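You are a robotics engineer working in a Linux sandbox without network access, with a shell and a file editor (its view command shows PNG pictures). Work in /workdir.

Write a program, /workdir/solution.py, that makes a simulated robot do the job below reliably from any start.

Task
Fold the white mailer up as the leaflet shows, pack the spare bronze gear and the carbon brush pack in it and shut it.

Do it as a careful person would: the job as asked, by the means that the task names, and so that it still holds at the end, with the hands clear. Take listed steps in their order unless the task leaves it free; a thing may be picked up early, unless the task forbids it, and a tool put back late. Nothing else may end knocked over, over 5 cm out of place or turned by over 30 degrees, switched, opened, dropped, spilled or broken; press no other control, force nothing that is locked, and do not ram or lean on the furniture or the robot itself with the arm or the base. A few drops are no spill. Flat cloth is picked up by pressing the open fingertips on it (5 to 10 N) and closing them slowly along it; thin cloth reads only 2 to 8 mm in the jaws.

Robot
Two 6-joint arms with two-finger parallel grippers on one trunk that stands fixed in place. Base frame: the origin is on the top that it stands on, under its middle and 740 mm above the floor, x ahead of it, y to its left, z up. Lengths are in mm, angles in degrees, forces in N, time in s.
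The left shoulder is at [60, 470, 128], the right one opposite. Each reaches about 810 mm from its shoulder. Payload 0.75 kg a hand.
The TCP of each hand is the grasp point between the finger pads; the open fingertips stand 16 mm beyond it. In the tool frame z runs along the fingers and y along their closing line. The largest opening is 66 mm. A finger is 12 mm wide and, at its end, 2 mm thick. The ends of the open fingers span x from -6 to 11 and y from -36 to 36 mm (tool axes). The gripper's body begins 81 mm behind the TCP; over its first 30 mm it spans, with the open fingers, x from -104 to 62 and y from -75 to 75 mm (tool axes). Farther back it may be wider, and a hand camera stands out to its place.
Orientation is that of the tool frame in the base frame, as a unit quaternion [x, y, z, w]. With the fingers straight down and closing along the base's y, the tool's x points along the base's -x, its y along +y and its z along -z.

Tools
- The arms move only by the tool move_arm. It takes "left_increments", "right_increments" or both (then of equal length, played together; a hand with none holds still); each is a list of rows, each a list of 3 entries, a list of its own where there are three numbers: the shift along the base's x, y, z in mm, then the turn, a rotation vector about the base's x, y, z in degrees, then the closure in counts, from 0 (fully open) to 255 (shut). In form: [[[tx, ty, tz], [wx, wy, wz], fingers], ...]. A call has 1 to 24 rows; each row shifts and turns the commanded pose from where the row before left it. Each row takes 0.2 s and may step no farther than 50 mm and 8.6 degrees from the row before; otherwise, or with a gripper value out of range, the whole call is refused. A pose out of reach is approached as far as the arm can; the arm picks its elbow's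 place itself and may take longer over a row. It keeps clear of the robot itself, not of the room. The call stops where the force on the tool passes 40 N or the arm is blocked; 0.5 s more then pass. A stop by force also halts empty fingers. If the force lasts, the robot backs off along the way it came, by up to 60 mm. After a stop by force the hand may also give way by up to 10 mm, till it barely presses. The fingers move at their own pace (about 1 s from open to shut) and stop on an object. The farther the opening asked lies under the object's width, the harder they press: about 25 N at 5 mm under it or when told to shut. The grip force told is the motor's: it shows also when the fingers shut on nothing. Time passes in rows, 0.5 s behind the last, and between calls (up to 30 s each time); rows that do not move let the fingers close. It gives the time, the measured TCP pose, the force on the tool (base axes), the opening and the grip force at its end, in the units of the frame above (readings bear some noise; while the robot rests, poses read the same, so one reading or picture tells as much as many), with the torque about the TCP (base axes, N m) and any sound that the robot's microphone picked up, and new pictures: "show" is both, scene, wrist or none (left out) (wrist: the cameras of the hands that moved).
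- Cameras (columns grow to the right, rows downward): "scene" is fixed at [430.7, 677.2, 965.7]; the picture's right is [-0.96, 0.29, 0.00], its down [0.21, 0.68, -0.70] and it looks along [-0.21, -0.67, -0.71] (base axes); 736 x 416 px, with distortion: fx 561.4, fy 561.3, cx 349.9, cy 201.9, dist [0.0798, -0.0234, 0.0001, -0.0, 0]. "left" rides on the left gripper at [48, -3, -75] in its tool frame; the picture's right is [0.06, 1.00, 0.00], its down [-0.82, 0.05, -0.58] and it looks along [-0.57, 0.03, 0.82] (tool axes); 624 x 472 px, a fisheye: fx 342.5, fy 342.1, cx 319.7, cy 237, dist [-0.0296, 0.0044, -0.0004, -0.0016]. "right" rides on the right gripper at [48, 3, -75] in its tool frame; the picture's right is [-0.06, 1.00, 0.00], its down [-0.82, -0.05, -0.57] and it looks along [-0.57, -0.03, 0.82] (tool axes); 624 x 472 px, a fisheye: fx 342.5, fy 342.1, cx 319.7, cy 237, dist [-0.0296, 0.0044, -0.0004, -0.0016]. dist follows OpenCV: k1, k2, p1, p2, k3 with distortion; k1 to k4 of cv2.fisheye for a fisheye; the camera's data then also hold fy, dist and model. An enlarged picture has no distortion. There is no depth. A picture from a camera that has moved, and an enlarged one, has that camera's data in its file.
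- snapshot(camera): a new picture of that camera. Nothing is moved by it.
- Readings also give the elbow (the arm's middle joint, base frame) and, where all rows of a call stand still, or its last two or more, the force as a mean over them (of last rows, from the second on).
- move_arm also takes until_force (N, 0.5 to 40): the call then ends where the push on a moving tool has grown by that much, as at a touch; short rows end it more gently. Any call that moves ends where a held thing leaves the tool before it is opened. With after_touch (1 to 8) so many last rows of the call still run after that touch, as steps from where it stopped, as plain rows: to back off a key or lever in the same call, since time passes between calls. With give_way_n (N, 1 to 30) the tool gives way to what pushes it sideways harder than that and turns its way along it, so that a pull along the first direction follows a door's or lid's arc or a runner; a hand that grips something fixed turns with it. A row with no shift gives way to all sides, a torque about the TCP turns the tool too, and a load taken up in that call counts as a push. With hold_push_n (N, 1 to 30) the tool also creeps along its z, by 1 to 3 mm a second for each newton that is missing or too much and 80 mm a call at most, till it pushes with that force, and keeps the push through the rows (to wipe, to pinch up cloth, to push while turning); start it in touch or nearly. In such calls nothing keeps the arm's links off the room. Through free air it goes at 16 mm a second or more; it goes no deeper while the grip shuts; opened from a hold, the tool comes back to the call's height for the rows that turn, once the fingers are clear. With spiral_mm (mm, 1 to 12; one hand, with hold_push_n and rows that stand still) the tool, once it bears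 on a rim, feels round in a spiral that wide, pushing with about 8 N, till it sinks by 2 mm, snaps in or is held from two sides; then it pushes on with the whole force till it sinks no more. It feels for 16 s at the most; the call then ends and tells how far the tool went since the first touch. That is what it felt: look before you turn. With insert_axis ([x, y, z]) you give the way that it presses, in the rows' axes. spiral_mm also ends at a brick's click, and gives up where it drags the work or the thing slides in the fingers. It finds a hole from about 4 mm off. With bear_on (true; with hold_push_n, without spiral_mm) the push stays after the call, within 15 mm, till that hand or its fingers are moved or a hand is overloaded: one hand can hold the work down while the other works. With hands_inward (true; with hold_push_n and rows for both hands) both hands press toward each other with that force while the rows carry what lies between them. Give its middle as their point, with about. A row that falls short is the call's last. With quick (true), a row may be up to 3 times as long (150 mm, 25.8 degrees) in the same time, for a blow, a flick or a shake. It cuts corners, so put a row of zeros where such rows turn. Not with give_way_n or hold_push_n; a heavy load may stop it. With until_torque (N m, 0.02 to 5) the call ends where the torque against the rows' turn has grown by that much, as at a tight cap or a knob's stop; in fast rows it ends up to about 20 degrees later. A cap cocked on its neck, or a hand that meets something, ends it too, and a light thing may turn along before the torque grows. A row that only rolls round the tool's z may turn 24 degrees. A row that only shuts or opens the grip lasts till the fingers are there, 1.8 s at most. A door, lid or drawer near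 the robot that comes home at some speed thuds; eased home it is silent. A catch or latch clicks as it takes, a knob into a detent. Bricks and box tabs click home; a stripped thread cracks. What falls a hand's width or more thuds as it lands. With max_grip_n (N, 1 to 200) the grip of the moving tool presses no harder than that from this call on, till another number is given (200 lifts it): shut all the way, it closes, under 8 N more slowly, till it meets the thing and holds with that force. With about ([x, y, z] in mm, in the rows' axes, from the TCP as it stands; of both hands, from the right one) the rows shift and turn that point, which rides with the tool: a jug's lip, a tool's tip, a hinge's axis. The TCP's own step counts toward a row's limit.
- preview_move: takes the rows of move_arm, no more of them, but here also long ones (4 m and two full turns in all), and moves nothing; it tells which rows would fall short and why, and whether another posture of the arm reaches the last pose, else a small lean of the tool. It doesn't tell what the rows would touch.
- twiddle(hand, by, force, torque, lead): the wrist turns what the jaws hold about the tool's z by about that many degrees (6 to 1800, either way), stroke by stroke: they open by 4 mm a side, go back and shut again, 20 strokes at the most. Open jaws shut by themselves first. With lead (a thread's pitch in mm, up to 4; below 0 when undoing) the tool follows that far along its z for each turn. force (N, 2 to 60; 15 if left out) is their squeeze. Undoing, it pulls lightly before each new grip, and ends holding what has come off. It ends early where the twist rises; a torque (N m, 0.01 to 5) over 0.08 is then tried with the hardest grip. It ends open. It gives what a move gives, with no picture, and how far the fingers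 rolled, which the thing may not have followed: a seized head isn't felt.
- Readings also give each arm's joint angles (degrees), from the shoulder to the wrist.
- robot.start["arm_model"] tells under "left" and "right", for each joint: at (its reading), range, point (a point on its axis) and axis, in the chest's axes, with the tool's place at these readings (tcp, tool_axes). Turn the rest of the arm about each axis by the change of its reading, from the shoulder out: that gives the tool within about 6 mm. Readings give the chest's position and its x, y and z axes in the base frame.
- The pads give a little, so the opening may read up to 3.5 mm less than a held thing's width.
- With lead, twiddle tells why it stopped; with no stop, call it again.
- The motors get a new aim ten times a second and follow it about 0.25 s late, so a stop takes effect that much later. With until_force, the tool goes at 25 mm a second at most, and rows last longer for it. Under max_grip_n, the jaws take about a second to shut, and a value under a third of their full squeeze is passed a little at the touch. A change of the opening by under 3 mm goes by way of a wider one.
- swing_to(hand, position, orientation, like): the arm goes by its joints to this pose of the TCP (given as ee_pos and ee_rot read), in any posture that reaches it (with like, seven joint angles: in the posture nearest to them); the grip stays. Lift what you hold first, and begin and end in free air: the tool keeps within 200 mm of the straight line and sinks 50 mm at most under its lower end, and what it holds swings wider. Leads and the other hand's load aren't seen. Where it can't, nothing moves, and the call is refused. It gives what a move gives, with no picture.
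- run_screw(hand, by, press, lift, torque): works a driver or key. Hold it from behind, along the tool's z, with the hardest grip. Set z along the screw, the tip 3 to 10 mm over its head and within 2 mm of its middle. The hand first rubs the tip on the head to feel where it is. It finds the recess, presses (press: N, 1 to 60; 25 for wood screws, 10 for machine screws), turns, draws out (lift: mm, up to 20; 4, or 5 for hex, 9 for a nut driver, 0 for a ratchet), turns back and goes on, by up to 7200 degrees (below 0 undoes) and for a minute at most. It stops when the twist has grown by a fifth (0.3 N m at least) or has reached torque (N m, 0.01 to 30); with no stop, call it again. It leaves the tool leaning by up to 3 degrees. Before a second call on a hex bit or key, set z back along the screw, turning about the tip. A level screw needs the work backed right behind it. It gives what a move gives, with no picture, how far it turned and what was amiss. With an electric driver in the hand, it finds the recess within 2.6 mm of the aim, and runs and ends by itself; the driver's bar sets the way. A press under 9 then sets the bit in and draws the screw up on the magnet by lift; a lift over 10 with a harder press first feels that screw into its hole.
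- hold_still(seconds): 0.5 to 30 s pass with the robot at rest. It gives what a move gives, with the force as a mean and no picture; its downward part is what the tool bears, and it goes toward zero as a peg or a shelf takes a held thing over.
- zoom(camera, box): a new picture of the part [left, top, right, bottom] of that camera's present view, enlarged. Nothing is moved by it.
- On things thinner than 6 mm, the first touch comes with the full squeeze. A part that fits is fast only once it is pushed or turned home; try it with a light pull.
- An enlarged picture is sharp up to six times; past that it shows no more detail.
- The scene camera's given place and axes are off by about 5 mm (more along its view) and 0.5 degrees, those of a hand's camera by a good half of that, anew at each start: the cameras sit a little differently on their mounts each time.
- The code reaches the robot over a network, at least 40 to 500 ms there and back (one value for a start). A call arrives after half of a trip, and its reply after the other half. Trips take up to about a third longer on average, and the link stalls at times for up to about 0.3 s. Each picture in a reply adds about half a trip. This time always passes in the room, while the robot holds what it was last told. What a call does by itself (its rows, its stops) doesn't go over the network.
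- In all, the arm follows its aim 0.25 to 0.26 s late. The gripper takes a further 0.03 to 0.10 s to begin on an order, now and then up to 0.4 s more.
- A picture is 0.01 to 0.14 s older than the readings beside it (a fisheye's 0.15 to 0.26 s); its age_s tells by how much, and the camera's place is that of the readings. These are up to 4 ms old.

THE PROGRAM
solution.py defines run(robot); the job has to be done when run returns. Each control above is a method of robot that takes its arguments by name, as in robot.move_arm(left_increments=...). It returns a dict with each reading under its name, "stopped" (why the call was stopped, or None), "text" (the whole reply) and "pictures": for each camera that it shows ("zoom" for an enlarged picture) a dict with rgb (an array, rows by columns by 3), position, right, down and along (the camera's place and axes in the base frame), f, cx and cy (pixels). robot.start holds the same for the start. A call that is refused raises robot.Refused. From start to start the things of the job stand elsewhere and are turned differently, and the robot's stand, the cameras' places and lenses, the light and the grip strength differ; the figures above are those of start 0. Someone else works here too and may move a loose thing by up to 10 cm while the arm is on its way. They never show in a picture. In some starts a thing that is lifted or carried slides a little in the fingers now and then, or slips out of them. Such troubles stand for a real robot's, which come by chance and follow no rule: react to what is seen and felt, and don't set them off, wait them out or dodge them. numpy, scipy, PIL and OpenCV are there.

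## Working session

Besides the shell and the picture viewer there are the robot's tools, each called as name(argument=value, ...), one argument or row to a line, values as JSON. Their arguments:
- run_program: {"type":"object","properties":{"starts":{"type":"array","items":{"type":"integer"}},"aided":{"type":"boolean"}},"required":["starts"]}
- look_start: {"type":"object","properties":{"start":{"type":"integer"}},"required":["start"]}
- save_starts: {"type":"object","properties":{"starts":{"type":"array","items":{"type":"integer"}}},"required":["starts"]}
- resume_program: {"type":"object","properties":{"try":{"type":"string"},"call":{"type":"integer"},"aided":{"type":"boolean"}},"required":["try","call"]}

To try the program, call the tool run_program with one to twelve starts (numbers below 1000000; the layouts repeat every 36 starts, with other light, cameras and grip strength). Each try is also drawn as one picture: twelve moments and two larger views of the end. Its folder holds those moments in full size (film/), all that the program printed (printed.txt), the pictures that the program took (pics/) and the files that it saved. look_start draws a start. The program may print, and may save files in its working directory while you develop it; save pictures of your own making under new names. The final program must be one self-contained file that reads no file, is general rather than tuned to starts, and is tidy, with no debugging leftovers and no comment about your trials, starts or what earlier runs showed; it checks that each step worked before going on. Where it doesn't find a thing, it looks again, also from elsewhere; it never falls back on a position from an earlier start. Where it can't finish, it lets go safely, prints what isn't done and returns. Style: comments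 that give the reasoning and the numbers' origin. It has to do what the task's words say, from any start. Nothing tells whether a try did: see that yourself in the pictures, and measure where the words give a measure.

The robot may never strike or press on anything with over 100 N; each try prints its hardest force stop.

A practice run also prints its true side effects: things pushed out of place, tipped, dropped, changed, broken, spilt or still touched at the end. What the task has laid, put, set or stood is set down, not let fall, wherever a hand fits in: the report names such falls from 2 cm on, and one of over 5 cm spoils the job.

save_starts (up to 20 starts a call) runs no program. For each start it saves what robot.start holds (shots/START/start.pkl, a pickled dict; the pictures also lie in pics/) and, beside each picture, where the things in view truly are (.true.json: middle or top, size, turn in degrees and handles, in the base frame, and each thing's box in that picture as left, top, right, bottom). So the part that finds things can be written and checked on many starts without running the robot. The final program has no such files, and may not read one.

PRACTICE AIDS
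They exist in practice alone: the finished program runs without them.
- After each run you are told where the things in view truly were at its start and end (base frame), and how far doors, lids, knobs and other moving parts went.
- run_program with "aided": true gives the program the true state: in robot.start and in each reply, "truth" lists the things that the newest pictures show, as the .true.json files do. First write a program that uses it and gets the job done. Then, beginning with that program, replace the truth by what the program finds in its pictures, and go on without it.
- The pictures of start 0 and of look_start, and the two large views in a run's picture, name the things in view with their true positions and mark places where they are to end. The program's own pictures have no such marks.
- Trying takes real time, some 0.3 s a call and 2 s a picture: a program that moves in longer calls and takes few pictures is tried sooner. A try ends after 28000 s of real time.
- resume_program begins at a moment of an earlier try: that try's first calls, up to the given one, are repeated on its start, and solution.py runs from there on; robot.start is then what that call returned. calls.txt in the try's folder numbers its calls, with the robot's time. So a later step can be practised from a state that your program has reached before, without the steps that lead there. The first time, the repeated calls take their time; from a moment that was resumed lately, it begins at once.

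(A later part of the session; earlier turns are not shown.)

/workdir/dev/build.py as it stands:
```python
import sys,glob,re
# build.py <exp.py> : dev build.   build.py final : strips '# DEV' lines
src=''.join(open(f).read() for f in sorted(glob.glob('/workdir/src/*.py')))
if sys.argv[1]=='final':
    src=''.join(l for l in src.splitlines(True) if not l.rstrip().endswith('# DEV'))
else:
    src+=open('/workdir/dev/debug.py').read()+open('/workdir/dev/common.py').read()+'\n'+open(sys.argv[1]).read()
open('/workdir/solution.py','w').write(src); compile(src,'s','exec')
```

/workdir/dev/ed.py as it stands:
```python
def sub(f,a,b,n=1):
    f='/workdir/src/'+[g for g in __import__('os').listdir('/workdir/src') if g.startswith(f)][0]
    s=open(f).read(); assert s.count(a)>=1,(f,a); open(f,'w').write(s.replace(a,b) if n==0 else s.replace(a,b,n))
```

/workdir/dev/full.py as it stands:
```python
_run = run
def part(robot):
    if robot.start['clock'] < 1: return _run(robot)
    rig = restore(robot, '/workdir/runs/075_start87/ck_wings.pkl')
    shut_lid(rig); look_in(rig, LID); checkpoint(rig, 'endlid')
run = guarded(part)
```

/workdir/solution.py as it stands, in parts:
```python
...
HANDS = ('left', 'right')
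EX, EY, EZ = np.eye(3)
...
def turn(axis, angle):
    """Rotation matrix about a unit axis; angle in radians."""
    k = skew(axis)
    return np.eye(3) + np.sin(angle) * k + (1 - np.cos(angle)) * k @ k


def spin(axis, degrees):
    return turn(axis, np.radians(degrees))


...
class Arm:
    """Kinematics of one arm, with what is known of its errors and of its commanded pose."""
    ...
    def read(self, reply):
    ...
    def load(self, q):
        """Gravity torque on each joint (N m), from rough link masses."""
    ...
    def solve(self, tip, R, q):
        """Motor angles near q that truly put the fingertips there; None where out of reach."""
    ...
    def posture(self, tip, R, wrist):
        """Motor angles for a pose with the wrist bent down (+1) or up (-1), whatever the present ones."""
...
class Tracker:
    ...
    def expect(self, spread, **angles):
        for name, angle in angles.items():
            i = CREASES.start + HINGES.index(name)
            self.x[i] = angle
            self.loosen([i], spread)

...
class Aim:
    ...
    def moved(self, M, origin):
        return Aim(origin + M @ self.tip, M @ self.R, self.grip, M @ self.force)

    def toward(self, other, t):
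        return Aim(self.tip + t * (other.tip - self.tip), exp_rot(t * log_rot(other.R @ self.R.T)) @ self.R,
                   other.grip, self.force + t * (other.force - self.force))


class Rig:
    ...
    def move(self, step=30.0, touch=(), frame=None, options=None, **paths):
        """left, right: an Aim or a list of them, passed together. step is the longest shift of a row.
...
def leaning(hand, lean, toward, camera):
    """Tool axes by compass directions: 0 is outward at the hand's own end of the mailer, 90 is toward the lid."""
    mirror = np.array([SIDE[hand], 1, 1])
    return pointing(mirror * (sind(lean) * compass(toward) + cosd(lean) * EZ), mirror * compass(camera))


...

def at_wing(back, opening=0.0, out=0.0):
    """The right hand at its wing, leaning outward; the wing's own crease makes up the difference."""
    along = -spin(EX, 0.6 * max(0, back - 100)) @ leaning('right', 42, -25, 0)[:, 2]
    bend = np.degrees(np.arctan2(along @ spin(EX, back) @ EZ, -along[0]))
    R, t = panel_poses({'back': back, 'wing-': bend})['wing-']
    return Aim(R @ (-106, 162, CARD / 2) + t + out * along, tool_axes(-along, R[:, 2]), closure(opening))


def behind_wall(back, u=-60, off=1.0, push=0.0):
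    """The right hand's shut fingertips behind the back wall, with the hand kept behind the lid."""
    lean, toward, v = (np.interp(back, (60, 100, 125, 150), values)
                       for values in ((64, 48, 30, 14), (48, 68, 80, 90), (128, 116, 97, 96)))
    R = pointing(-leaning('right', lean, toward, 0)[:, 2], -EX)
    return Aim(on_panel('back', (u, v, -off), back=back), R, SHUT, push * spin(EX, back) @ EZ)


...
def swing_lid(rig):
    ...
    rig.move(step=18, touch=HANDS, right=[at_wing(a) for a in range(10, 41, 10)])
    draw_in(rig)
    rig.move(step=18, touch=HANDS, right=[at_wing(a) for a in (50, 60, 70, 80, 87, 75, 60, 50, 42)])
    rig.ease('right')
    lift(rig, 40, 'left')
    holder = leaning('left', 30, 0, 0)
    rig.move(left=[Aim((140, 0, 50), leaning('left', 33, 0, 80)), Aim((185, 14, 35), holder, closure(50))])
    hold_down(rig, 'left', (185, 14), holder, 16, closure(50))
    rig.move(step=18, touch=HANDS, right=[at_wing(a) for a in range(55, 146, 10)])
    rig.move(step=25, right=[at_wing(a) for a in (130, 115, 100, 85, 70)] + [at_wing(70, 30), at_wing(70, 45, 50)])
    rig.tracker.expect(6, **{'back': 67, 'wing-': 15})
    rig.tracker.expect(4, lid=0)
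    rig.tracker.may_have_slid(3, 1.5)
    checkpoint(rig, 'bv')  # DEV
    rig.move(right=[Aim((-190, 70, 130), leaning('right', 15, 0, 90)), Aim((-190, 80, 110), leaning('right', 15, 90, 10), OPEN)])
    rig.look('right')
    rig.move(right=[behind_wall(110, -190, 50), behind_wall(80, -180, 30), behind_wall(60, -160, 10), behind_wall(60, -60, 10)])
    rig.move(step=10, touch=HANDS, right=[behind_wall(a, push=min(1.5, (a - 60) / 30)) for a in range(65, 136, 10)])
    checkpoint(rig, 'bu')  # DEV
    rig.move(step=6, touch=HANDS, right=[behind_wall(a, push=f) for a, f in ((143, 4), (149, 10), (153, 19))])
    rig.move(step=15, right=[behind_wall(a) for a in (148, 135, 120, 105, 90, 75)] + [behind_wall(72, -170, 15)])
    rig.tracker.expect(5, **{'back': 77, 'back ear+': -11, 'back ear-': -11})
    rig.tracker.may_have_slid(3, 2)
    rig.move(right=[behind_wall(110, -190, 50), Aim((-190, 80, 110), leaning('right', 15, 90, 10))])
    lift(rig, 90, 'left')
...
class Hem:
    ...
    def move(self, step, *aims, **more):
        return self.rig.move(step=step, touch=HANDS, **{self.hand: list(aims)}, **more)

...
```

```bash
cd /workdir; cat src/62_looking.py src/65_items.py src/80_lid.py
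```

```text
# ---------------------------------------------------------------- looking about
def search(rig, cam, source, yaws):
    """Look for the mailer all over a picture; what was known stays if it isn't found there."""
    tracker = rig.tracker
    known = tracker.state()
    tracker.put(*search_mailer(tracker, cam, source, yaws)[1], 14, 2.5)
    if tracker.update(cam, source):
        return True
    tracker.accept(*known)
    return False


def any_angle(name, low, high, step=20):
    return [{name: angle} for angle in range(low, high + 1, step)]


def read_creases(tracker, cams, doubts, share):
    """Take pictures in, after trying which of each doubt's guesses they bear out best. Returns the cameras that agree."""
    for guesses in doubts:
        known, merits = tracker.state(), []
        guesses = [{name: tracker.angles()[name] for name in guesses[0]}] + guesses
        for guess in guesses:
            tracker.expect(7, **guess)
            fits = [tracker.match(cam, source) for source, cam in cams.items()]
            merits.append(sum(1.5 * agree - 0.5 * in_view for agree, in_view, _, _ in fits))
            tracker.accept(*known)
        merits[0] += 4                      # a crease that is out of sight stays as expected
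        tracker.expect(7, **guesses[np.argmax(merits)])
        log('   doubt', *guesses[0], [int(g[k]) for g in guesses for k in list(g)[:1]], np.round(np.array(merits) - max(merits)).astype(int))  # DEV
    return [source for source, cam in cams.items() if tracker.update(cam, source, share)]


def locate(rig, *sources, doubts=(), share=.6):
    """Bring the mailer's place and creases up to date. It may have slid far, or someone may have moved it."""
    tracker, cams = rig.tracker, {source: rig.picture(source) for source in sources}
    known = tracker.state()
    debug_state(rig)  # DEV
    rig.witnesses = read_creases(tracker, cams, doubts, share)
    for source in ('scene', *sources):
        if rig.witnesses:
            return
        cam, finds = cams.get(source) or rig.picture(source), []
        for guess in [{}] + (doubts[0] if doubts else []):
            tracker.accept(*known)
            tracker.expect(7, **guess)
            finds.append((*search_mailer(tracker, cam, source, tracker.x[2] + np.radians(np.arange(-45, 46, 3)), 130), guess))
        _, place, guess = max(finds, key=lambda find: find[0])
        tracker.accept(*known)
        tracker.expect(7, **guess)
        tracker.put(*place, 8, 2.5)
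        tracker.update(cam, source, 0.4)
        rig.witnesses = read_creases(tracker, cams, doubts, share - .1)
    if not rig.witnesses:
        tracker.accept(*known)
        raise Trouble('the mailer is not to be seen')


def overlooking(hand, x=220, y=265):
    """High over the hand's own side of the table, with its camera looking straight down (base frame)."""
    return Aim((x, SIDE[hand] * y, 235), pointing(spin(EY, 25) @ EZ, -EX), OPEN)


def note_parts(rig, cam, source):
    """Remember the parts that a picture shows well. The scene camera is far off, so its word only fills gaps."""
    for name, (place, score) in spot_parts(rig.tracker, cam, source).items():
        if name not in rig.places if source == 'scene' else score > .7:
            rig.places[name] = place


def find_blank(rig):
    """Find the flat blank with the arms drawn aside; where that fails, look from other places."""
    yaws = np.radians(np.arange(0, 360, 3.0))
    for x, y in ((220, 265), (300, 400), (200, 150)):
        rig.move(frame=BASE, **{hand: overlooking(hand, x, y) for hand in HANDS})
        if any(search(rig, rig.picture(source), source, yaws) for source in ('scene', *HANDS)):
            return
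    raise Trouble('the mailer is not to be seen')


def find_table_edge(rig):
    for x, y in ((250, 265), (320, 400)):
        rig.move(frame=BASE, **{hand: overlooking(hand, x, y) for hand in HANDS})
        cams = {hand: rig.picture(hand) for hand in HANDS}
        note_parts(rig, cams['right'], 'right')
        rig.edge = table_edge(rig.tracker, cams)
        if rig.edge:
            return
    raise Trouble("the table's edge is not to be seen")


def squared_up(rig):
    """The mailer's frame, turned square to the robot and kept off the mast: for poses that only look."""
    x, y = rig.tracker.x[:2]
    return turn(EZ, np.pi / 2), np.array([max(x, 185), min(y, 100), 0])


def calibrate(rig):
    """The readings are off by degrees. Views of the blank from postures like those of the work show by how much."""
    frame = squared_up(rig)
    for i, (u, v, z, lean, toward, camera) in enumerate(((135, 10, 150, 0, 0, 0), (120, -20, 110, 25, 0, 70), (130, 20, 100, 30, 0, -70),
                                                         (125, -60, 90, 25, -45, 0), (160, 0, 70, 25, 0, 0))):
        rig.move(frame=frame, **{hand: Aim((u * s, v, z), leaning(hand, lean, toward, camera), OPEN) for hand, s in SIDE.items()})
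        for hand in HANDS:
            cam = rig.picture(hand)
            if i in (0, 4):
                rig.tracker.see_fingers(cam, hand)
            rig.tracker.update(cam, hand)
    for h in HANDS:  # DEV
        c = rig.arms[h].calibration; log(h, np.degrees(c[:10]), c[10:13], np.degrees(c[13:]))  # DEV


# ---------------------------------------------------------------- the gear and the brush pack
# The hand's outermost points, from the fingertips' middle: cameras, rail, fingers, wrist (tool axes).
HAND_POINTS = np.array([(62, 0, -85), (-110, 0, -110), (0, 76, -87), (0, -76, -87), (0, 55, -45), (0, -55, -45),
                        (0, 38, -5), (0, -38, -5), (0, 0, -200)], float)
GRIP_HEIGHT, CARRY_HEIGHT = 6.0, 32.0       # of the fingertips; carried low, a part that slips has no way to fall
PARKING = ((250, -335), (165, -320), (255, -425), (60, -300), (-10, -300))      # beside the work, before the right arm


def gripping(across):
    """Tool axes for a thing on the table, closing along this direction. Leaning 12 degrees away from the small
    camera keeps that camera off the standing lid."""
    across = unit(across)
    return spin(across, 12) @ tool_axes(-EZ, across)


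def mailer_points(tracker, x=None):
    M, origin = tracker.frame(x)
    return np.vstack([np.c_[CUT_EDGES[name][::3, :2], np.zeros(len(CUT_EDGES[name][::3]))] @ (M @ R).T + M @ t + origin
                      for name, (R, t) in panel_poses(tracker.angles(x)).items()])


def room(rig, part, tip, R):
    """How far the open right hand stays from the mast, the leaflet, its own arm's foot, the mailer and the other part."""
    p = tip + HAND_POINTS @ R.T
    card = mailer_points(rig.tracker)
    gaps = [np.hypot(p[:, 0], p[:, 1]) - np.where(p[:, 2] < 110, 50, 30),
            np.maximum(p[:, 0] + 45 + .4 * p[:, 2], np.abs(p[:, 1]) - 260),
            np.linalg.norm((p - rig.arms['right'].points[0])[:, :2], axis=1) - 75,
            np.linalg.norm(p[:, None] - card[card[:, 2] > 10], axis=2).ravel()]
    gaps += [np.linalg.norm(p - flat(place, 8), axis=1) - 28 for name, place in rig.places.items() if name != part.name]
    return np.concatenate(gaps).min()


def heading(rig, aim):
    """The way the right hand's camera points, counted from the way to its shoulder; the wrist can't pass 175."""
    to_shoulder = rig.arms['right'].points[0] - aim.tip
    return np.angle((aim.R[:2, 0] @ [1, 1j]) / (to_shoulder[:2] @ [1, 1j]))


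def travel(rig, aim, step=30.0):
    """Take the upright right hand to an aim of the base frame, turning the way round that its wrist allows."""
    now, middle = rig.goal['right'], rig.goal['right'].toward(aim, .5)
    middle.R = turn(EZ, (heading(rig, now) + heading(rig, aim)) / 2 - heading(rig, middle)) @ middle.R
    rig.move(step, frame=BASE, right=[middle, aim])


def best_grip(rig, part, tip, ways):
    """Of these closing directions, the tool axes with the most room and the least twist of the wrist."""
    def merit(R):
        twist = abs(np.degrees(heading(rig, Aim(tip, R))))
        if twist > 150 or rig.arms['right'].posture(tip, R, 1) is None:
            return -1e3
        return min(room(rig, part, tip, R), 25) - twist / 30
    return max((gripping(compass(way)) for way in ways), key=merit)


def seek(rig, part):
    """Look for a part from above, from more than one place: the fingers hide some of each view."""
    rig.places.pop(part.name, None)
    lift(rig, 235, 'right')
    for x, y in ((220, 265), (130, 220), (290, 330), (290, 120)):
        travel(rig, overlooking('right', x, y))
        note_parts(rig, rig.picture('right'), 'right')
        if part.name in rig.places:
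            return
    note_parts(rig, rig.picture('scene'), 'scene')
    if part.name not in rig.places:
        raise Trouble(f'the {part.name} is not to be seen')


def pick(rig, part, lengthwise=False):
    """Take a part up. It is looked at again from just above, as someone may have moved it meanwhile."""
    for _ in range(8):
        if part.name not in rig.places:
            seek(rig, part)
        place = rig.places.pop(part.name)
        tip, yaw, width = flat(place, GRIP_HEIGHT), np.degrees(place[2]), part.width
        R = best_grip(rig, part, tip, (yaw + 90, yaw - 90) if part is PACK else range(0, 360, 20))
        if part is PACK and lengthwise and room(rig, part, tip, R) < 8:
            R, width = best_grip(rig, part, tip, (yaw, yaw + 180)), 51
        travel(rig, Aim(flat(place, 75), R, OPEN))
        note_parts(rig, rig.picture('right'), 'right')
        seen = rig.places.get(part.name)
        if seen is None or np.linalg.norm((seen - place)[:2]) > 15 or abs(np.sin(seen[2] - place[2])) > .3:
            continue
        R = turn(EZ, np.arctan(np.tan(seen[2] - place[2]))) @ R
        rig.move(frame=BASE, right=Aim(flat(seen, 32), R))
        del rig.places[part.name]
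        rig.move(frame=BASE, step=8, right=Aim(flat(seen, GRIP_HEIGHT), R))
        if abs(rig.grip('right', SHUT) - width) < 6:
            rig.carrying = width
            rig.move(frame=BASE, step=12, right=Aim(flat(seen, CARRY_HEIGHT), R))
            return
        rig.grip('right', OPEN)
        lift(rig, 75, 'right')
    raise Trouble(f'the {part.name} could not be picked up')


def holds(rig):
    return abs(rig.arms['right'].width - rig.carrying) < 8


def set_down(rig, part, height, opening):
    """Lower what the right hand carries until it stands on something at this height, and let go."""
    if not holds(rig):
        raise Trouble(f'the {part.name} has slipped out of the fingers')
    goal = rig.goal['right']
    rig.move(frame=BASE, step=15, right=Aim(flat(goal.tip, height + GRIP_HEIGHT + 10), goal.R))
    rig.move(frame=BASE, step=4, touch=HANDS, right=Aim(flat(goal.tip, height + GRIP_HEIGHT - 1), goal.R))
    rig.carrying = False
    rig.grip('right', closure(opening))


def clear_away(rig, places):
    """Put the parts aside that lie where the blank will pass, on its way through these places (x, y, yaw)."""
    x, swept = rig.tracker.x.copy(), []
    for a, b in zip([x[PLACE].copy()] + places, places):
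        for t in np.linspace(0, 1, 6):
            x[PLACE] = a + t * (np.array(b) - a)
            swept.append(mailer_points(rig.tracker, x)[:, :2])

    def in_the_way(place):          # 30 mm for the part, 40 for a slanting finger; the hand must later turn clear of the lid
        return np.linalg.norm(np.vstack(swept) - place[:2], axis=1).min() < 70 or place[1] > -260

    for part in PARTS:
        if part.name not in rig.places:
            seek(rig, part)
    for part in PARTS * 3:
        if part.name not in rig.places:
            seek(rig, part)
        if not in_the_way(rig.places[part.name]):
            continue
        pick(rig, part, lengthwise=True)
        spot = next(np.array(p, float) for p in PARKING if not in_the_way(p)
                    and all(np.linalg.norm(other[:2] - p) > 80 for other in rig.places.values()))
        R = best_grip(rig, part, flat(spot, GRIP_HEIGHT), range(0, 360, 20))
        travel(rig, Aim(flat(spot, CARRY_HEIGHT), R), 22)
        yaw = (np.arctan2(R[1, 1], R[0, 1]) + np.pi / 2 * (rig.carrying < 44)) * (part is PACK)
        set_down(rig, part, 0, 66)
        rig.places[part.name] = np.array([*spot, yaw])
        lift(rig, 75, 'right')


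def in_box(rig, part):
    if part.name not in rig.places:
        return False
    M, origin = rig.tracker.frame()
    return np.all(np.abs(M.T @ (flat(rig.places[part.name]) - origin)) < (70, 45, 1))


def pack(rig, part):
    """Set a part down in its half of the box."""
    R, beside = gripping(EX), (-235, -25)
    rig.move(left=Aim((215, -20, 95), leaning('left', 25, 0, 45)), right=Aim(flat(beside, 100), R))
    pick(rig, part)
    travel(rig, Aim(flat(beside, CARRY_HEIGHT), R).moved(*rig.tracker.frame()), 22)
    rig.move(step=22, right=[Aim(point, R) for point in ((-170, -25, 60), (-125, -25, 92), (-60, -25, 92), (part.berth, -2, 90))])
    set_down(rig, part, CARD, part.width + 9)
    lift(rig, 92, 'right')


def look_for_parts(rig, doubts=()):
    """See what lies in the box, from just above it."""
    rig.move(right=Aim((0, -25, 100), gripping(EX), OPEN))
    note_parts(rig, rig.picture('right'), 'right')
    rig.move(right=Aim((-150, -25, 100), gripping(EX)))
    rig.tracker.may_have_slid(2, 1)
    look_in(rig, doubts)


# ---------------------------------------------------------------- the lid
def at_lid(hand, angles, opening=0.0, out=0.0, push=0.0):
    """A hand astride the standing lid, from the side; it can hold the box down through it."""
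    R = leaning(hand, 62, 0, 180)
    return Aim(on_panel('lid', (SIDE[hand] * 46, 160, CARD / 2), **angles) - out * R[:, 2], R, closure(opening), -push * EZ)


def fold_wing(rig, hand, angles):
    """Sweep a wing round with the front finger until it lies against the lid, with the other finger behind that.

    Pinched flat like this, it springs back to about square, and then finds its way into the box by itself.
    """
    s, wing, R = SIDE[hand], 'wing' + SIGN[hand], leaning(hand, 62, 0, 180)
    behind = on_panel('lid', (60 * s, 160, -1), **angles)[1]

    def at(angle, off=1.0, out=40.0, slack=4.0):
        point = on_panel(wing, (s * (71.6 + out), 160, -off), **{**angles, wing: angle})
        return by_finger(point, R, max(behind + slack - point[1], 25 if angle < 90 else 0), -EY)

    start = at(angles[wing], 16)
    rig.move(**{hand: [Aim(start.tip + (45 * s, -25, 10), R, start.grip), Aim(start.tip + 30 * s * EX, R), start]})
    rig.move(step=10, touch=HANDS, **{hand: [at(a, out=44) for a in range(15, 91, 15) if a > angles[wing]] + [at(a) for a in (105, 120)]
                                      + [at(135, 1, 36), at(150, 1, 33, 2), at(165, 1, 30, 0)]})
    if rig.grip(hand, SHUT) < 4.3:          # two layers of card read about 6 mm, one about 2
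        raise Trouble('a wing is not between the fingers')


def at_flap(angles, flap, opening=0.0, out=0.0):
    """The right hand, level, at the side edge of the tuck flap."""
    R, t = panel_poses({**angles, 'flap': flap})['flap']
    return Aim(R @ (-56 - out, 226, CARD / 2) + t, np.column_stack([R[:, 1], np.cross(EX, R[:, 1]), EX]), closure(opening))


def fold_flap(rig, angles):
    """Turn the tuck flap well past square. It keeps about half of that, and its spring later holds the lid shut."""
    first = at_flap(angles, 0, 40, 40)
    rig.move(right=[Aim(first.tip + (-40, -20, 10), leaning('right', 55, -15, 130), first.grip), first])
    rig.move(step=15, right=at_flap(angles, 0, 40))
    if rig.grip('right', SHUT) < 0.9:
        raise Trouble('the tuck flap is not between the fingers')
    rig.move(step=12, touch=HANDS, right=[at_flap(angles, a) for a in range(20, 141, 20)])
    rig.move(step=20, touch=HANDS, right=[at_flap(angles, a) for a in (110, 85, 68)] + [at_flap(angles, 68, 25), at_flap(angles, 68, 30, 45)])
    rig.move(right=Aim((-165, 15, 150), leaning('right', 70, 0, 180)))
    rig.tracker.expect(7, flap=68)


def fold_wings(rig):
    """One hand backs the lid while the other folds its wing; the lid would tilt before a wing bends."""
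    angles = rig.tracker.angles()
    rig.move(left=[Aim((150, 10, 140), leaning('left', 55, -15, 130), closure(40)), at_lid('left', angles, 40, 95), at_lid('left', angles, 40, 70)])
    rig.move(step=15, left=at_lid('left', angles, 40))
    rig.grip('left', SHUT)
    rig.move(step=5, left=at_lid('left', angles, push=9))
    if angles['flap'] < 50:
        fold_flap(rig, angles)
    else:
        rig.move(right=Aim((-165, 15, 150), leaning('right', 70, 0, 180)))
    checkpoint(rig, 'f')  # DEV
    fold_wing(rig, 'right', angles)
    rig.move(step=15, touch=HANDS, left=[at_lid('left', angles), at_lid('left', angles, 25), at_lid('left', angles, 30, 95)],
             right=Aim(rig.local('right')[0], leaning('right', 62, 0, 180), SHUT, -9 * EZ))
    checkpoint(rig, 'v')  # DEV
    fold_wing(rig, 'left', angles)
    rig.ease('right')
    paths = {}
    for hand in HANDS:
        rear = at_lid(hand, angles).tip + 5 * EY
        paths[hand] = [by_finger(rear + SIDE[hand] * out * EX, leaning(hand, 62, 0, 180), opening, EY)
                       for out, opening in ((0, 12), (5, 32), (20, 50), (45, 60), (90, 60))]
    rig.move(step=15, touch=HANDS, **paths)
    rig.move(**{hand: [Aim((145 * s, 0, 115), leaning(hand, 50, -15, 120)), Aim((150 * s, -20, 115), leaning(hand, 25, 0, 60), OPEN)]
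                for hand, s in SIDE.items()})
    rig.tracker.expect(7, **{'wing+': 95, 'wing-': 95})
    rig.tracker.expect(4, lid=angles['lid'])
    rig.tracker.may_have_slid(3, 2)


def over_lid(lean):
    """The right hand leaning toward the front, and a little outward, or the two hands' rear cameras would meet."""
    return leaning('right', lean, -90, 0) @ spin(EY, -25)


def astride_lid(angles, rise, flap, above=0.0, off=0.0, push=0.0):
    """The right hand's fingertips on the lid, which rises by this angle, and on its flap."""
    angles = {**angles, 'lid': 180 - angles['back'] - rise, 'flap': flap}
    a, b = on_panel('lid', (10, 172, -above), **angles), on_panel('flap', (10, 230, -off), **angles)
    R = over_lid(np.degrees(np.arctan2(a[2] - b[2], a[1] - b[1])))
    return Aim((a + b) / 2, R, closure(min(66, np.linalg.norm(a - b))), -push * EZ)


def on_lid(angles, rise, opening, lean, above=0.0, push=0.0):
    """The right hand's rear fingertip on the lid's back; the hand leans toward the front."""
    point = on_panel('lid', (10, 172, -above), **{**angles, 'lid': 180 - angles['back'] - rise})
    aim = by_finger(point, over_lid(lean), opening, EY)
    aim.force = -push * EZ
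    return aim


def tuck_flap_in(rig, angles, rise):
    """Push the lid half down, bend the flap under between the fingers, and lower it behind the front wall."""
    rig.move(step=10, touch=HANDS, right=[on_lid(angles, r, 0, lean, above) for r, lean, above in
                                          ((rise, -5, 8), (75, -15, 3), (60, -25, 1), (44, -33, 0)) if 44 <= r <= max(rise, 44)]
             + [on_lid(angles, 43, 50, -33), astride_lid(angles, 45, angles['flap'], 0, 5)])
    rig.move(step=5, touch=HANDS, right=[astride_lid(angles, 45, flap) for flap in (80, 96, 114)])
    checkpoint(rig, 'q')  # DEV
    rig.move(step=4, touch=HANDS, right=[astride_lid(angles, r, 114, push=2) for r in (38, 32, 27, 23, 20)])
    see(rig, 'zoom', w=110)  # DEV
    rig.move(step=6, touch=HANDS, right=[on_lid(angles, *place, push=2) for place in ((19, 38, 30), (17, 48, 12), (13, 60, 0))])


def shut_lid(rig):
    angles = rig.tracker.angles()
    rise = 180 - angles['back'] - angles['lid']
    # The creases would tip the light box over, so two fingertips hold it down, just outside the wing's way.
    R, top = leaning('left', 70, 0, 0), np.array([79, 12, 66.5])
    over = on_lid(angles, rise, 0, -3, 20)
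    rig.move(left=Aim(top + (10, 0, 14), R, closure(55)),
             right=[Aim((-130, 50, 190), leaning('right', 10, 0, 0), SHUT), Aim(over.tip + 55 * EZ, over.R), over])
    rig.move(step=5, left=[Aim(top + 2 * EZ, R), Aim(top, R, force=-15 * EZ)])
    checkpoint(rig, 'p')  # DEV
    if rise > 20:
        tuck_flap_in(rig, angles, rise)
    for rise in (8, 4, 0, -3):
        rig.move(step=6, touch=HANDS, right=on_lid(angles, rise, 66, -3, push=3))
        if rig.lag('right')[2] < -4:        # it is down, or something is in its way
            break
    see(rig, 'zoom', w=110)  # DEV
    checkpoint(rig, 's')  # DEV
    goal = rig.goal['right']
    rig.move(step=8, frame=BASE, right=[Aim(goal.tip + up * EZ, goal.R) for up in (6, 25, 70)])
    rig.move(right=Aim((-150, -20, 130), leaning('right', 25, 0, 45)))
    withdraw(rig, 'left')
    rig.tracker.expect(2, back=91, lid=91, flap=88)
    rig.tracker.may_have_slid(3, 2)
```

```bash
cd /workdir; cat dev/ed.py dev/fake.py dev/sum.py | head -120; cat src/30_arm.py | sed -n 1,141p
```

```text
def sub(f,a,b,n=1):
    f='/workdir/src/'+[g for g in __import__('os').listdir('/workdir/src') if g.startswith(f)][0]
    s=open(f).read(); assert s.count(a)>=1,(f,a); open(f,'w').write(s.replace(a,b) if n==0 else s.replace(a,b,n))
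# kinematic stand-in for the robot + clearance report.  usage: python3 dev/fake.py  (runs /workdir/solution.py)
import os,sys,pickle
os.chdir('/tmp'); open('log.txt','w').close()
exec(open('/workdir/solution.py').read())
from scipy.spatial import cKDTree
def boxpts(lo,hi,d=7):
    g=[np.linspace(a,b,max(2,int((b-a)/d)+1)) for a,b in zip(lo,hi)]
    P=np.stack(np.meshgrid(*g),-1).reshape(-1,3); return P[((P==lo)|(P==hi)).any(1)]
def finger(w,s):
    P=[]
    for b in np.r_[0:20:2.5,20:80:5]:
        yi=w/2+.087*b; yo=w/2+np.interp(b,[0,50,80],[1.5,21,25]); x0,x1=np.interp(b,[0,65],[-3,-25]),np.interp(b,[0,65],[8,30])
        P+=[(x,s*y,14.5-b) for x in np.linspace(x0,x1,4) for y in (yi,yo)]
    return np.array(P)
BODY=dict(rail=boxpts((-20,-76,-102),(20,76,-72)),cam=boxpts((35,-15,-95),(62,15,-70)),d405=boxpts((-118,-22,-150),(-55,22,-85)),wrist=boxpts((-35,-35,-215),(35,35,-102),12))
def cloud(arm,q,w):
    tip,R=arm.pose(q); p=tip-R@TIP
    parts={k:p+v@R.T for k,v in dict(BODY,fp=finger(w,1),fm=finger(w,-1)).items()}
    return parts
def paneldist(P,name,pose):
    R,t=pose; L=(P-t)@R; out=PANELS[name][3].astype(np.float32); dz=np.abs(L[:,2]-1.5)-1.5
    best=99
    for i in np.where(dz<8)[0]:
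        d=-cv2.pointPolygonTest(out,(float(L[i,0]),float(L[i,1])),True)
        best=min(best,np.hypot(max(d,0),max(dz[i],0)) if (d>0 or dz[i]>0) else max(d,dz[i]))
    return best
class Fake:
    class Refused(Exception): pass
    def __init__(s): s.start=pickle.load(open(f'/workdir/shots/{int(sys.argv[1]) if len(sys.argv)>1 else 32}/start.pkl','rb')); s.start['truth']=[]
T=[0]; seen=set()
_row=Arm.row
def row(self,q,grip):
    self.trace=getattr(self,'trace',[])+[(q,grip)]; return _row(self,q,grip)
Arm.row=row
def call(rig,tool,**kw):
    DBG['calls']+=1; DBG['clock']=T[0]
    if tool=='move_arm':
        n=max(len(getattr(a,'trace',[])) for a in rig.arms.values()); T[0]+=.2*n+.9; worst={}
        M,o=rig.tracker.frame(); poses={k:(M@R,M@t+o) for k,(R,t) in panel_poses(rig.tracker.angles()).items()}
        def note(k,d,lim):
            if d<lim: worst[k]=min(worst.get(k,99),d)
        for i in range(n):
            C={}
            for h,a in rig.arms.items():
                tr=getattr(a,'trace',[]); q,g=tr[i] if tr else (a.q,a.grip)
                if tr:
                    note(h[0]+' jointstep',-np.degrees(abs(q-a.q).max()),-16); note(h[0]+' J5',abs(np.degrees(q[4])),10)
                    note(h[0]+' J3',np.degrees(q[2]),25)
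                a.q=q; a.width=66*(1-g/255); C[h]=cloud(a,q,a.width)
                for k,P in C[h].items():
                    if not tr and i: continue
                    if k[0]!='f': note(f'{h[0]} {k}-table',P[:,2].min(),20)
                    note(f'{h[0]} {k}-mast',(np.hypot(P[:,0],P[:,1])-np.where(P[:,2]<70,45,25)).min(),15)
                    note(f'{h[0]} {k}-leaf',np.maximum(P[:,0]+50+.4*P[:,2],np.abs(P[:,1])-230).min(),5)
                    note(f'{h[0]} {k}-base',np.maximum(np.hypot(P[:,0]-60,np.abs(P[:,1])-470)-62,P[:,2]-180).min(),10)
                    if k[0]!='f' or os.environ.get('FING'):
                        for nm in PANELS: note(f'{h[0]} {k}-{abbr(nm)}',paneldist(P,nm,poses[nm]),6 if k[0]!='f' else 1)
            note('hands',cKDTree(np.vstack(list(C['left'].values()))).query(np.vstack(list(C['right'].values())))[0].min(),20)
        for a in rig.arms.values(): a.trace=[]
        if worst: print(f"#{DBG['calls']} {DBG.get('stage','')}",', '.join(f'{k} {v:.0f}' for k,v in worst.items()))
    elif tool=='swing_to': rig.arms[kw['hand']].q=np.radians(np.array(kw['like'])[JOINTS]); T[0]+=4
    else: T[0]+=.5
    rig.reply={'stopped':None,'text':''}; return rig.reply
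Arm.give=lambda s,q,f:np.zeros(6); Rig.call=call; Arm.trim=lambda s,g:None
Rig.look=lambda rig,*s,**k:[rig.call('snapshot') is not None for _ in s]
lag=lambda rig,h:np.array([9.,9,0])*np.array([1 if h=="right" else -1,1,1])
def see(rig,*a,**k):
    for _ in a or [0]: rig.call('snapshot')
def checkpoint(rig,name): print('==',name,round(T[0]),'s') if len(name)>1 and not os.environ.get('Q') else 0
A=lambda n:80
Flap.gap=lambda s,r:setattr(s,'n',getattr(s,'n',0)+1) or (s.n-1)*20
Flap.look=lambda s,r,h:r.call('snapshot')
def locate(rig,*s,**k): [rig.call('snapshot') for _ in s]
import json,glob
TR={}
for f in glob.glob(f'/workdir/shots/{int(sys.argv[1]) if len(sys.argv)>1 else 32}/pics/*.true.json'):
    for t in json.load(open(f))['things']: TR[t['name']]=np.array([*t.get('centre',(0,0))[:2],np.radians(t.get('yaw',0))])
TP={'gear':TR.get('spare bronze gear',np.array([180.,-180,0]))*[1,1,0],'brush pack':TR.get('carbon brush pack',np.array([60.,-180,0]))}
Rig.picture=lambda rig,s:rig.call('snapshot')
def search(rig,*a): rig.tracker.put(*TR['white mailer'],1,1); return True
Tracker.see_fingers=Tracker.update=lambda *a,**k:True
def spot_parts(*a): return {k:(v.copy(),1) for k,v in TP.items()}
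_sd=set_down
def set_down(rig,part,h,o):
    _sd(rig,part,h,o); g=rig.goal['right']; TP[part.name]=np.array([*g.tip[:2],np.arctan2(g.R[1,1],g.R[0,1])+np.pi/2 if part is PACK else 0]); print('  set',part.name,np.round(g.tip))
holds=lambda r:True
table_edge=lambda *a:float(os.environ.get('EDGE',350))
_g=Rig.grip; GW=type("G",(),{"__getitem__":lambda s,i:sys._getframe(2).f_locals.get("width",6)})()
def grip(rig,h,c,*a,**k):
    _g(rig,h,c,*a,**k); return (GW[0] if rig.goal[h].tip[2]<10 else 6)
Rig.grip=grip
_l=Hem.latch
def latch(self):
    m=self.move
    def mv(*a,**k): m(*a,**k); self.rig.clicks=1
    self.move=mv; _l(self)
Hem.latch=latch
run(Fake()); print('time',round(T[0])); 
l=open('log.txt').read()
print('\n'.join(x for x in l.split('\n') if x.startswith(('NOTE','Trouble'))))
if 'Traceback' in l or 'Error' in l: print(l[-400:])
# summary of a group of runs: python3 dev/sum.py [number] [all]
import glob,sys,re,os
n=sys.argv[1] if len(sys.argv)>1 else sorted(glob.glob('/workdir/runs/*'))[-1].split('/')[-1][:3]
for d in sorted(glob.glob(f'/workdir/runs/{n}_*')):
    L=open(d+'/log.txt').read().split('\n') if os.path.exists(d+'/log.txt') else []; o=[]; prev={}; call=0
    for l in L:
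        m=re.match(r'#(\d+)',l)
        if m: call=m.group(1)
        if l.startswith('== checkpoint'):
            w=l.split(); cur=dict(x.split('=') for x in w[5:] if '=' in x)
            if len(w[2])>3:
                ch=' '.join(f'{k}={v}' for k,v in cur.items() if abs(float(v)-float(prev.get(k,0)))>4); prev=cur
                o.append(f'[{w[2][:9]} c{w[4]} {ch}]')
        elif 'BAD' in l: o.append(f'B{call}')
        elif 'force on the tool passed' in l: o.append(f'STOP{call}:'+re.search(r'at (\d+) N',l).group(1))
        elif 'held thing' in l: o.append(f'h{call}')


# ---------------------------------------------------------------- the arms
JOINTS = [0, 1, 3, 4, 5, 6]                 # of the seven readings; the third joint is fixed
TIP = np.array([2.5, 0.0, 14.5])            # middle of the fingertips in the tool frame, pads pressed in
# Measured on slow to-and-fro moves: a joint trails its command by its dead band, and sags with its load.
DEAD_BAND = np.radians([0.2, 0.2, 0.43, 0.2, 0.22, 0.22])
BAND_GROWTH = np.radians([0.0, 0.1, 0.0, 0.0, 0.0, 0.0])          # per N m
SAG = np.radians([0.0, -0.14, -0.14, -0.7, -0.1, 0.0])          # per N m
STIFFNESS = np.array([43, 265, 227, 25, 45, 15])               # N m per radian
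# An arm's calibration: joint zero errors (6), bending per N m at joints 2 to 5 (4), camera mount (3 + 3).
ARM_MEAN = np.r_[np.zeros(6), np.radians([0, -0.3, 0.1, 0.3]), np.zeros(6)]
ARM_SPREAD = np.r_[np.radians([1, 1.5, 1.5, 2.5, 2, 2.5]), np.radians([.08, .12, .4, .3]), [2.5] * 3,
                   np.radians([.25] * 3)]
JOINT_PLAY = np.radians([0.07, 0.07, 0.1, 0.15, 0.15, 0.15])    # what the calibration leaves unexplained


class Arm:
    """Kinematics of one arm, with what is known of its errors and of its commanded pose."""

    def __init__(self, start, hand):
        model = start['arm_model'][hand]
        chest = np.array(start['chest position'], float)
        self.hand = hand
        self.at = np.radians(np.array(model['at'])[JOINTS])
        self.limits = np.radians(np.array(model['range'])[JOINTS])
        self.points = np.array(model['point'])[JOINTS] + chest
        self.axes = np.array([unit(a) for a in np.array(model['axis'])[JOINTS]])
        self.tcp = np.array(model['tcp']) + chest
        self.tool = Rotation.from_matrix(np.array(model['tool_axes']).T).as_matrix()
        self.calibration = ARM_MEAN.copy()
        self.read(start)
        self.command = self.forward(self.q + SAG * self.load(self.q))[:2]
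        self.aim = self.q.copy()            # joint angles last asked for
        self.side = np.zeros(6)             # which edge of its dead band each joint stands on
        self.grip = self.trimmed = self.miss = 0

    def read(self, reply):
        # The pose is told more finely than the joint angles, so the angles are refined from it.
        q = np.radians(np.array(reply[self.hand + '_joint angles'])[JOINTS])
        p = np.array(reply[self.hand + '_ee_pos'], float)
        R = Rotation.from_quat(reply[self.hand + '_ee_rot']).as_matrix()
        p0, R0, J = self.forward(q)[:3]
        J = J * np.array([1, 1, 1, 150, 150, 150])[:, None]
        self.q = q + np.linalg.solve(J.T @ J + 2500 * np.eye(6), J.T @ np.r_[p - p0, 150 * log_rot(R @ R0.T)])
        self.reading = (p, R)
        self.width = reply[self.hand + '_width']
        self.force = np.array(reply[self.hand + '_force'], float)

    def forward(self, q):
        """TCP, tool axes, Jacobian, joint axes and joint points at these angles."""
        R, t, axes, points = np.eye(3), np.zeros(3), np.empty((6, 3)), np.empty((6, 3))
        for i in range(6):
            axes[i], points[i] = R @ self.axes[i], R @ self.points[i] + t
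            R = R @ turn(self.axes[i], q[i] - self.at[i])
            t = points[i] - R @ self.points[i]
        p = R @ self.tcp + t
        return p, R @ self.tool, np.vstack([np.cross(axes, p - points).T, axes.T]), axes, points

    def load(self, q):
        """Gravity torque on each joint (N m), from rough link masses."""
        p, R, _, axes, at = self.forward(q)
        mass = np.array([0, 0.8, 0.32, 0.41, 0.12, 0.6])
        centre = np.array([at[0], .3 * at[1] + .7 * at[2], .5 * (at[2] + at[3]), .3 * at[3] + .7 * at[4], at[5],
                           p + R @ [-15, 0, -85]])
        beyond = np.cumsum(mass[::-1])[::-1]
        lever = np.cumsum((mass[:, None] * centre)[::-1], 0)[::-1] - beyond[:, None] * at
        return -9.81e-3 * (lever[:, 1] * axes[:, 0] - lever[:, 0] * axes[:, 1])

    def error(self, q, calibration=None):
        """True joint angles less the motors' readings."""
        c = self.calibration if calibration is None else calibration
        return c[:6] + np.r_[0, c[6:10], 0] * self.load(q)

    def pose(self, q=None):
        """True place of the fingertips' middle and true tool axes."""
        q = self.q if q is None else q
        p, R = self.forward(q + self.error(q))[:2]
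        return p + R @ TIP, R

    def solve(self, tip, R, q):
        """Motor angles near q that truly put the fingertips there; None where out of reach."""
        p, error = tip - R @ TIP, self.error(q)
        q = q.copy()
        for i in range(40):
            p0, R0, J = self.forward(q + error)[:3]
            J = J * np.array([1, 1, 1, 200, 200, 200])[:, None]
            miss = np.r_[p - p0, 200 * log_rot(R @ R0.T)]
            if i > 1 and np.abs(miss).max() < 0.05:
                inside = np.all(q > self.limits[:, 0] + .02) and np.all(q < self.limits[:, 1] - .02)
                return q if inside else None
            step = np.linalg.solve(J.T @ J + 4 * np.eye(6), J.T @ miss)
            q += step * min(1.0, 0.3 / (np.abs(step).max() + 1e-12))
            if i % 4 == 0:
                error = self.error(q)
        return None

    def posture(self, tip, R, wrist):
        """Motor angles for a pose with the wrist bent down (+1) or up (-1), whatever the present ones."""
        toward = tip - 200 * R[:, 2] - self.points[0]
        for roll in (0, 1.5, -1.5):
            for twist in (0, 1.5, -1.5):
                q = self.solve(tip, R, np.array([np.arctan2(toward[1], toward[0]), .2, 2, roll, wrist, twist]))
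                if q is not None and q[4] * wrist > 0:
                    return q
        return None

    def give(self, q, force):
        """How far the joints must be sent beyond q for the fingertips to push with that force."""
        _, R, J = self.forward(q)[:3]
        return (J[:3] + np.cross(J[3:].T, R @ TIP).T).T @ force * 1e-3 / STIFFNESS

    def lead(self, q):
        load = self.load(q)
        return (DEAD_BAND + BAND_GROWTH * np.abs(load)) * self.side + SAG * load

    def row(self, q, grip):
        """The row of move_arm that brings the motors to q: the command leads by the dead band and the sag."""
        self.side = np.clip(self.side + (q - self.aim) / np.radians(0.08), -1, 1)
        self.aim, self.grip = q, grip
        p, R = self.forward(q + self.lead(q))[:2]
        shift, twist = p - self.command[0], np.degrees(log_rot(R @ self.command[1].T))
        share = min(1.0, 49.5 / (np.linalg.norm(shift) + 1e-9), 8.5 / (np.linalg.norm(twist) + 1e-9))
        self.command = (self.command[0] + share * shift, exp_rot(share * np.radians(twist)) @ self.command[1])
        return [(share * shift).tolist(), (share * twist).tolist(), int(round(grip))]

    def restart(self, hanging):
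        """After a stop. A hand that rests on nothing has sagged below its new command by the time it is read."""
        self.command = self.forward(self.q + SAG * self.load(self.q))[:2] if hanging else self.reading
        self.aim, self.side, self.trimmed = self.q.copy(), np.zeros(6), 0

    def trim(self, gain):
        """In free air the readings tell where the command lies; it is never told."""
        p, R = self.forward(self.q + self.lead(self.q))[:2]
        p0, R0 = self.command
        miss, self.miss = self.miss, p - p0
        if self.trimmed > 2 and np.linalg.norm(self.miss) > 5 and np.linalg.norm(self.miss - miss) > 3:
            return                          # it has met something, unless the same miss comes again
        self.trimmed += 1
        self.command = (p0 + gain * (p - p0), exp_rot(gain * log_rot(R @ R0.T)) @ R0)
        self.aim = self.q.copy()
```

```bash
cd /workdir; cat > /tmp/e.py <<'EOF'
exec(open('/workdir/dev/ed.py').read())
sub('70','''def at_wing(back, opening=0.0, out=0.0):
    """The right hand at its wing, leaning outward; the wing's own crease makes up the difference."""
    along = -spin(EX, 0.6 * max(0, back - 100)) @ leaning('right', 42, -25, 0)[:, 2]
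''','''def at_wing(back, opening=0.0, out=0.0, lean=42, toward=-25):
    """The right hand at its wing, leaning outward; the wing's own crease makes up the difference."""
    along = -leaning('right', lean, toward, 0)[:, 2]
''')
sub('70','''    rig.move(step=18, touch=HANDS, right=[at_wing(a) for a in range(55, 146, 10)])
    rig.move(step=25, right=[at_wing(a) for a in (130, 115, 100, 85, 70)] + [at_wing(70, 30), at_wing(70, 45, 50)])
    rig.tracker.expect(6, **{'back': 67, 'wing-': 15})
''','''    # The wing must come to rest bent a little backward, or the side flap would later catch on it. So the
    # hand bends it back by 50 degrees at the far end, and lies down as the lid returns.
    rig.move(step=18, touch=HANDS, right=[at_wing(a, lean=np.interp(a, (100, 145), (42, 32))) for a in range(55, 146, 10)])
    back = ((130, 36, -25), (115, 44, -22), (100, 54, -14), (85, 61, -8), (70, 66, -5))
    rig.move(step=20, right=[at_wing(a, 0, 0, lean, toward) for a, lean, toward in back]
             + [at_wing(70, opening, out, 66, -5) for opening, out in ((30, 0), (45, 50))])
    rig.tracker.expect(7, **{'back': 67, 'wing-': -15})
''')
sub('70','behind_wall(60, -160, 10), behind_wall(60, -60, 10)]','behind_wall(60, -160, 22), behind_wall(60, -60, 22)]')
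EOF
python3 /tmp/e.py; python3 dev/build.py dev/full.py; Q=1 python3 dev/fake.py 13 | head -60
cat > /tmp/t.py <<'EOF'
exec(open('/workdir/solution.py').read())
for a,l,t in ((0,42,-25),(87,42,-25),(115,38,-25),(145,32,-25),(130, 36, -25), (115, 44, -22), (100, 54, -14), (85, 61, -8), (70, 66, -5)):
    along = -leaning('right', l, t, 0)[:, 2]
    print(a,l,t,round(np.degrees(np.arctan2(along @ spin(EX, a) @ EZ, -along[0]))))
EOF
cd /tmp; python3 /tmp/t.py
```

```text
#65  r jointstep -18
the back wall: the right hand cannot reach [330. -90.  89.]
#101  r jointstep -18
the back wall: the right hand cannot reach [330. -90.  89.]
Stopped: the back wall has not worked. Not done: raise the front and back wall; fold the ears in; roll the side walls over; pack the gear and the brush pack; shut the lid
time 244
NOTE the back wall the right hand cannot reach [330. -90.  89.]
NOTE the back wall the right hand cannot reach [330. -90.  89.]
Trouble the back wall has not worked
0 42 -25 51
87 42 -25 28
115 38 -25 -10
145 32 -25 -50
130 36 -25 -32
115 44 -22 -6
100 54 -14 7
85 61 -8 11
70 66 -5 13
```

```bash
cd /workdir; n=$(grep -n "checkpoint right_ears" runs/080_start146/log.txt | head -1 | cut -d: -f1); sed -n "$n,\$p" runs/080_start146/log.txt | grep '^#' | head -24 | tail -12 | cut -c1-220; for s in 144 145 149 151 152 153 156 158 160 177; do n=$(grep -n "checkpoint left_ears" runs/080_start$s/log.txt | head -1 | cut -d: -f1); echo "-- $s"; head -$n runs/080_start$s/log.txt | grep '^#' | tail -9 | head -4 | sed 's/F\[[^]]*\]//g' | cut -c1-130 | grep -o '|.*' | tr '\n' ' '; echo; done
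```

```text
#189 383s/735 L[ 14.1 -64.3  54.1] e[ 2.1 -7.8 13.6] F[ 5 -5  7] | M(222,5,2) y92 t0 front=75
#190 387s/740 L[140.7 -70.8  94.6] e[ 0.7 -0.8 -0.4] F[ -9 -11  -2] | front=57
#191 389s/742 R[-113.6   -2.7   40.3] e[1.4 0.3 0.3] F[ 0  1 -7] w54.1 | 
#192 392s/745 L[158.  -19.1  94.5] e[-2.   0.9 -0.5] F[-9 -7  1] R[-161.8  -21.6   96.2] e[-1.8 -1.6  1.2] F[ 1  0 -8] | 
#195 match left 178/197 ok (217.5,4.1) y92.1 sd[1.2 1. ] front=58~1 back=70~1 fe+=93~1 be+=85~1 w+=-4~1 fe-=91~1 be-=88~1 w-=6~1 | 
#195 match right 185/216 ok (217.5,3.8) y92.2 sd[0.8 0.8] front=58~0 back=70~0 fe+=93~1 be+=85~1 w+=-4~1 fe-=91~1 be-=88~1 w-=6~1 | 
#196 see zoom | 
#197 414s/789 R[-175.8  -19.7   67.4] e[-0.6  0.3 -1.1] F[-7  6 -2] | 
#198 417s/793 L[58.9  5.  71.7] e[1.8 2.2 0.7] F[7 5 3] w60.2 | 
#199 420s/797 L[58.   8.5 42.8] e[ 0.8 -0.  -1.9] F[-2 -1 26] w10.6 | M(222,5,2) y92 t1 front=86 o+=1 fe+=77 back=79
#200 422s/800 R[-178.1  -24.2   22.5] e[0.7 0.8 0. ] F[ 1 -1  6] | M(222,5,3) y92 t1
#202 match right 49/67 ok (213.2,2.6) y93.4 sd[1.2 1. ] front=88~1 back=83~1 fe+=93~1 be+=85~1 w+=-4~1 fe-=91~1 be-=88~1 w-=6~1 | 
-- 144
| fe+=89 |  | front=93 | front=77 
-- 145
| fe+=89 |  | M(224,8,2) y91 t0 front=93 | front=77 
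-- 149
| fe+=89 |  | front=93 | front=76 
-- 151
| fe+=89 |  | M(223,10,2) y91 t0 front=93 | front=76 
-- 152
| fe+=89 |  | M(216,8,2) y91 t0 front=93 | front=77 
-- 153
| front=58 fe+=88 |  | front=93 | front=75 
-- 156
| fe+=88 | front=58 | front=93 | front=75 
-- 158
| fe+=90 front=64 |  | front=93 | front=77 
-- 160
| fe+=90 | front=60 | M(218,5,2) y89 t0 front=93 | front=78 
-- 177
| fe+=88 |  | front=93 | front=75 
```

```bash
cd /workdir; n=$(grep -n "checkpoint left_ears" runs/080_start146/log.txt | head -1 | cut -d: -f1); head -$n runs/080_start146/log.txt | grep '^#' | tail -14 | head -9 | cut -c1-200;  n=$(grep -n "checkpoint left_ears" runs/080_start145/log.txt | head -1 | cut -d: -f1); head -$n runs/080_start145/log.txt | grep '^#' | tail -11 | head -6 | cut -c1-200
cat > /tmp/t.py <<'EOF'
import sys,pickle
exec(open('/workdir/solution.py').read())
st=pickle.load(open('/workdir/shots/13/start.pkl','rb'))
arm=Arm(st,'right'); M,o=turn(EZ,np.pi/2),np.array([303,5,0.])
def run(path):
    q=None
    for a,l,t in path:
        A=at_wing(a,0,0,l,t).moved(M,o)
        q2=arm.posture(A.tip,A.R,1) if q is None else q
        if q is not None:
            for s in np.linspace(0,1,8)[1:]:
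                B=last.toward(A,s); q2=arm.solve(B.tip,B.R,q2)
                if q2 is None: break
        along = -leaning('right', l, t, 0)[:, 2]
        print(a,l,t,round(np.degrees(np.arctan2(along @ spin(EX, a) @ EZ, -along[0]))),np.round(A.tip),None if q2 is None else np.round(np.degrees(q2)))
        if q2 is None: return
        q=q2; last=A
run(((0,42,-25),(45,42,-25),(87,42,-25),(115,38,-25),(145,32,-25),(130, 36, -25), (115, 44, -22), (100, 54, -14), (85, 61, -8), (70, 66, -5)))
print(np.degrees(arm.limits))
EOF
cd /tmp; python3 /tmp/t.py
```

```text
#182 365s/707 L[48.8 38.8 18.1] e[-3.6  8.3  1.2] F[-1 -3  4] | be+=162 back=69 lid=0
#183 368s/712 L[138.2  26.8  50. ] e[-1.4 -1.2  1.4] F[-7 -7 -6] | be+=82
#184 371s/716 L[146.5 -81.6  11. ] e[ 0.3 -1.1  2. ] F[-1 -2  4] | front=58
#185 372s/718 L[117.5 -85.5   7.2] e[ 6.3 -5.  -1.8] F[12  6  4] | M(228,4,3) y90 t1 fe+=-18
#186 376s/724 L[ 50.  -46.7  14.7] e[ 2.2 -6.2 -2. ] F[8 8 4] | M(228,4,2) y90 t0 front=57 fe+=172
#187 378s/727 L[139.2 -31.8  52.9] e[-0.3  0.1  0.4] F[-8 -8 -5] | front=58 fe+=89
#188 381s/732 L[  13.6 -100.7   30.2] e[  1.6 -15.5   7.5] F[ -4 -10  10] | M(225,5,1) y91 t0 front=34
#189 383s/735 L[ 14.1 -64.3  54.1] e[ 2.1 -7.8 13.6] F[ 5 -5  7] | M(222,5,2) y92 t0 front=75
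#190 387s/740 L[140.7 -70.8  94.6] e[ 0.7 -0.8 -0.4] F[ -9 -11  -2] | front=57
#166 350s/663 L[107.9 -80.2   8.9] e[-0.7  2.9 -0.1] F[6 8 3] | fe+=-12
#167 353s/668 L[ 48.9 -44.9  15.5] e[ 1.  -6.3  0. ] F[8 9 3] | front=59 fe+=172
#168 356s/672 L[138.1 -29.3  50.7] e[-1.5  0.1  0.5] F[-9 -7 -6] | fe+=89
#169 359s/676 L[ 13.2 -86.7  21.9] e[ 1.2 -1.5 -0.7] F[-1 -2  4] | 
#170 361s/679 L[  8.8 -53.4  43.2] e[-3.2  3.1  2.7] F[ -8 -10  -6] | M(224,8,2) y91 t0 front=93
#171 364s/684 L[138.5 -68.2  96.2] e[-1.5  1.8  1.2] F[ -9 -12  -1] | front=77
0 42 -25 51 [141. -88.  28.] [ 60.   8. 133.  72.  35.  -6.]
45 42 -25 50 [193. -89. 100.] [ 52.   2. 123.  53.  48.  40.]
87 42 -25 28 [264. -97. 115.] [ 42.   7. 113.  49.  58.  77.]
115 38 -25 -10 [ 296. -100.  106.] [ 40.  11. 107.  44.  60. 126.]
145 32 -25 -50 [332. -89.  88.] None
[[-175.  175.]
 [-104.   70.]
 [   2.  178.]
 [-175.  175.]
 [-105.  126.]
 [-175.  175.]]
```

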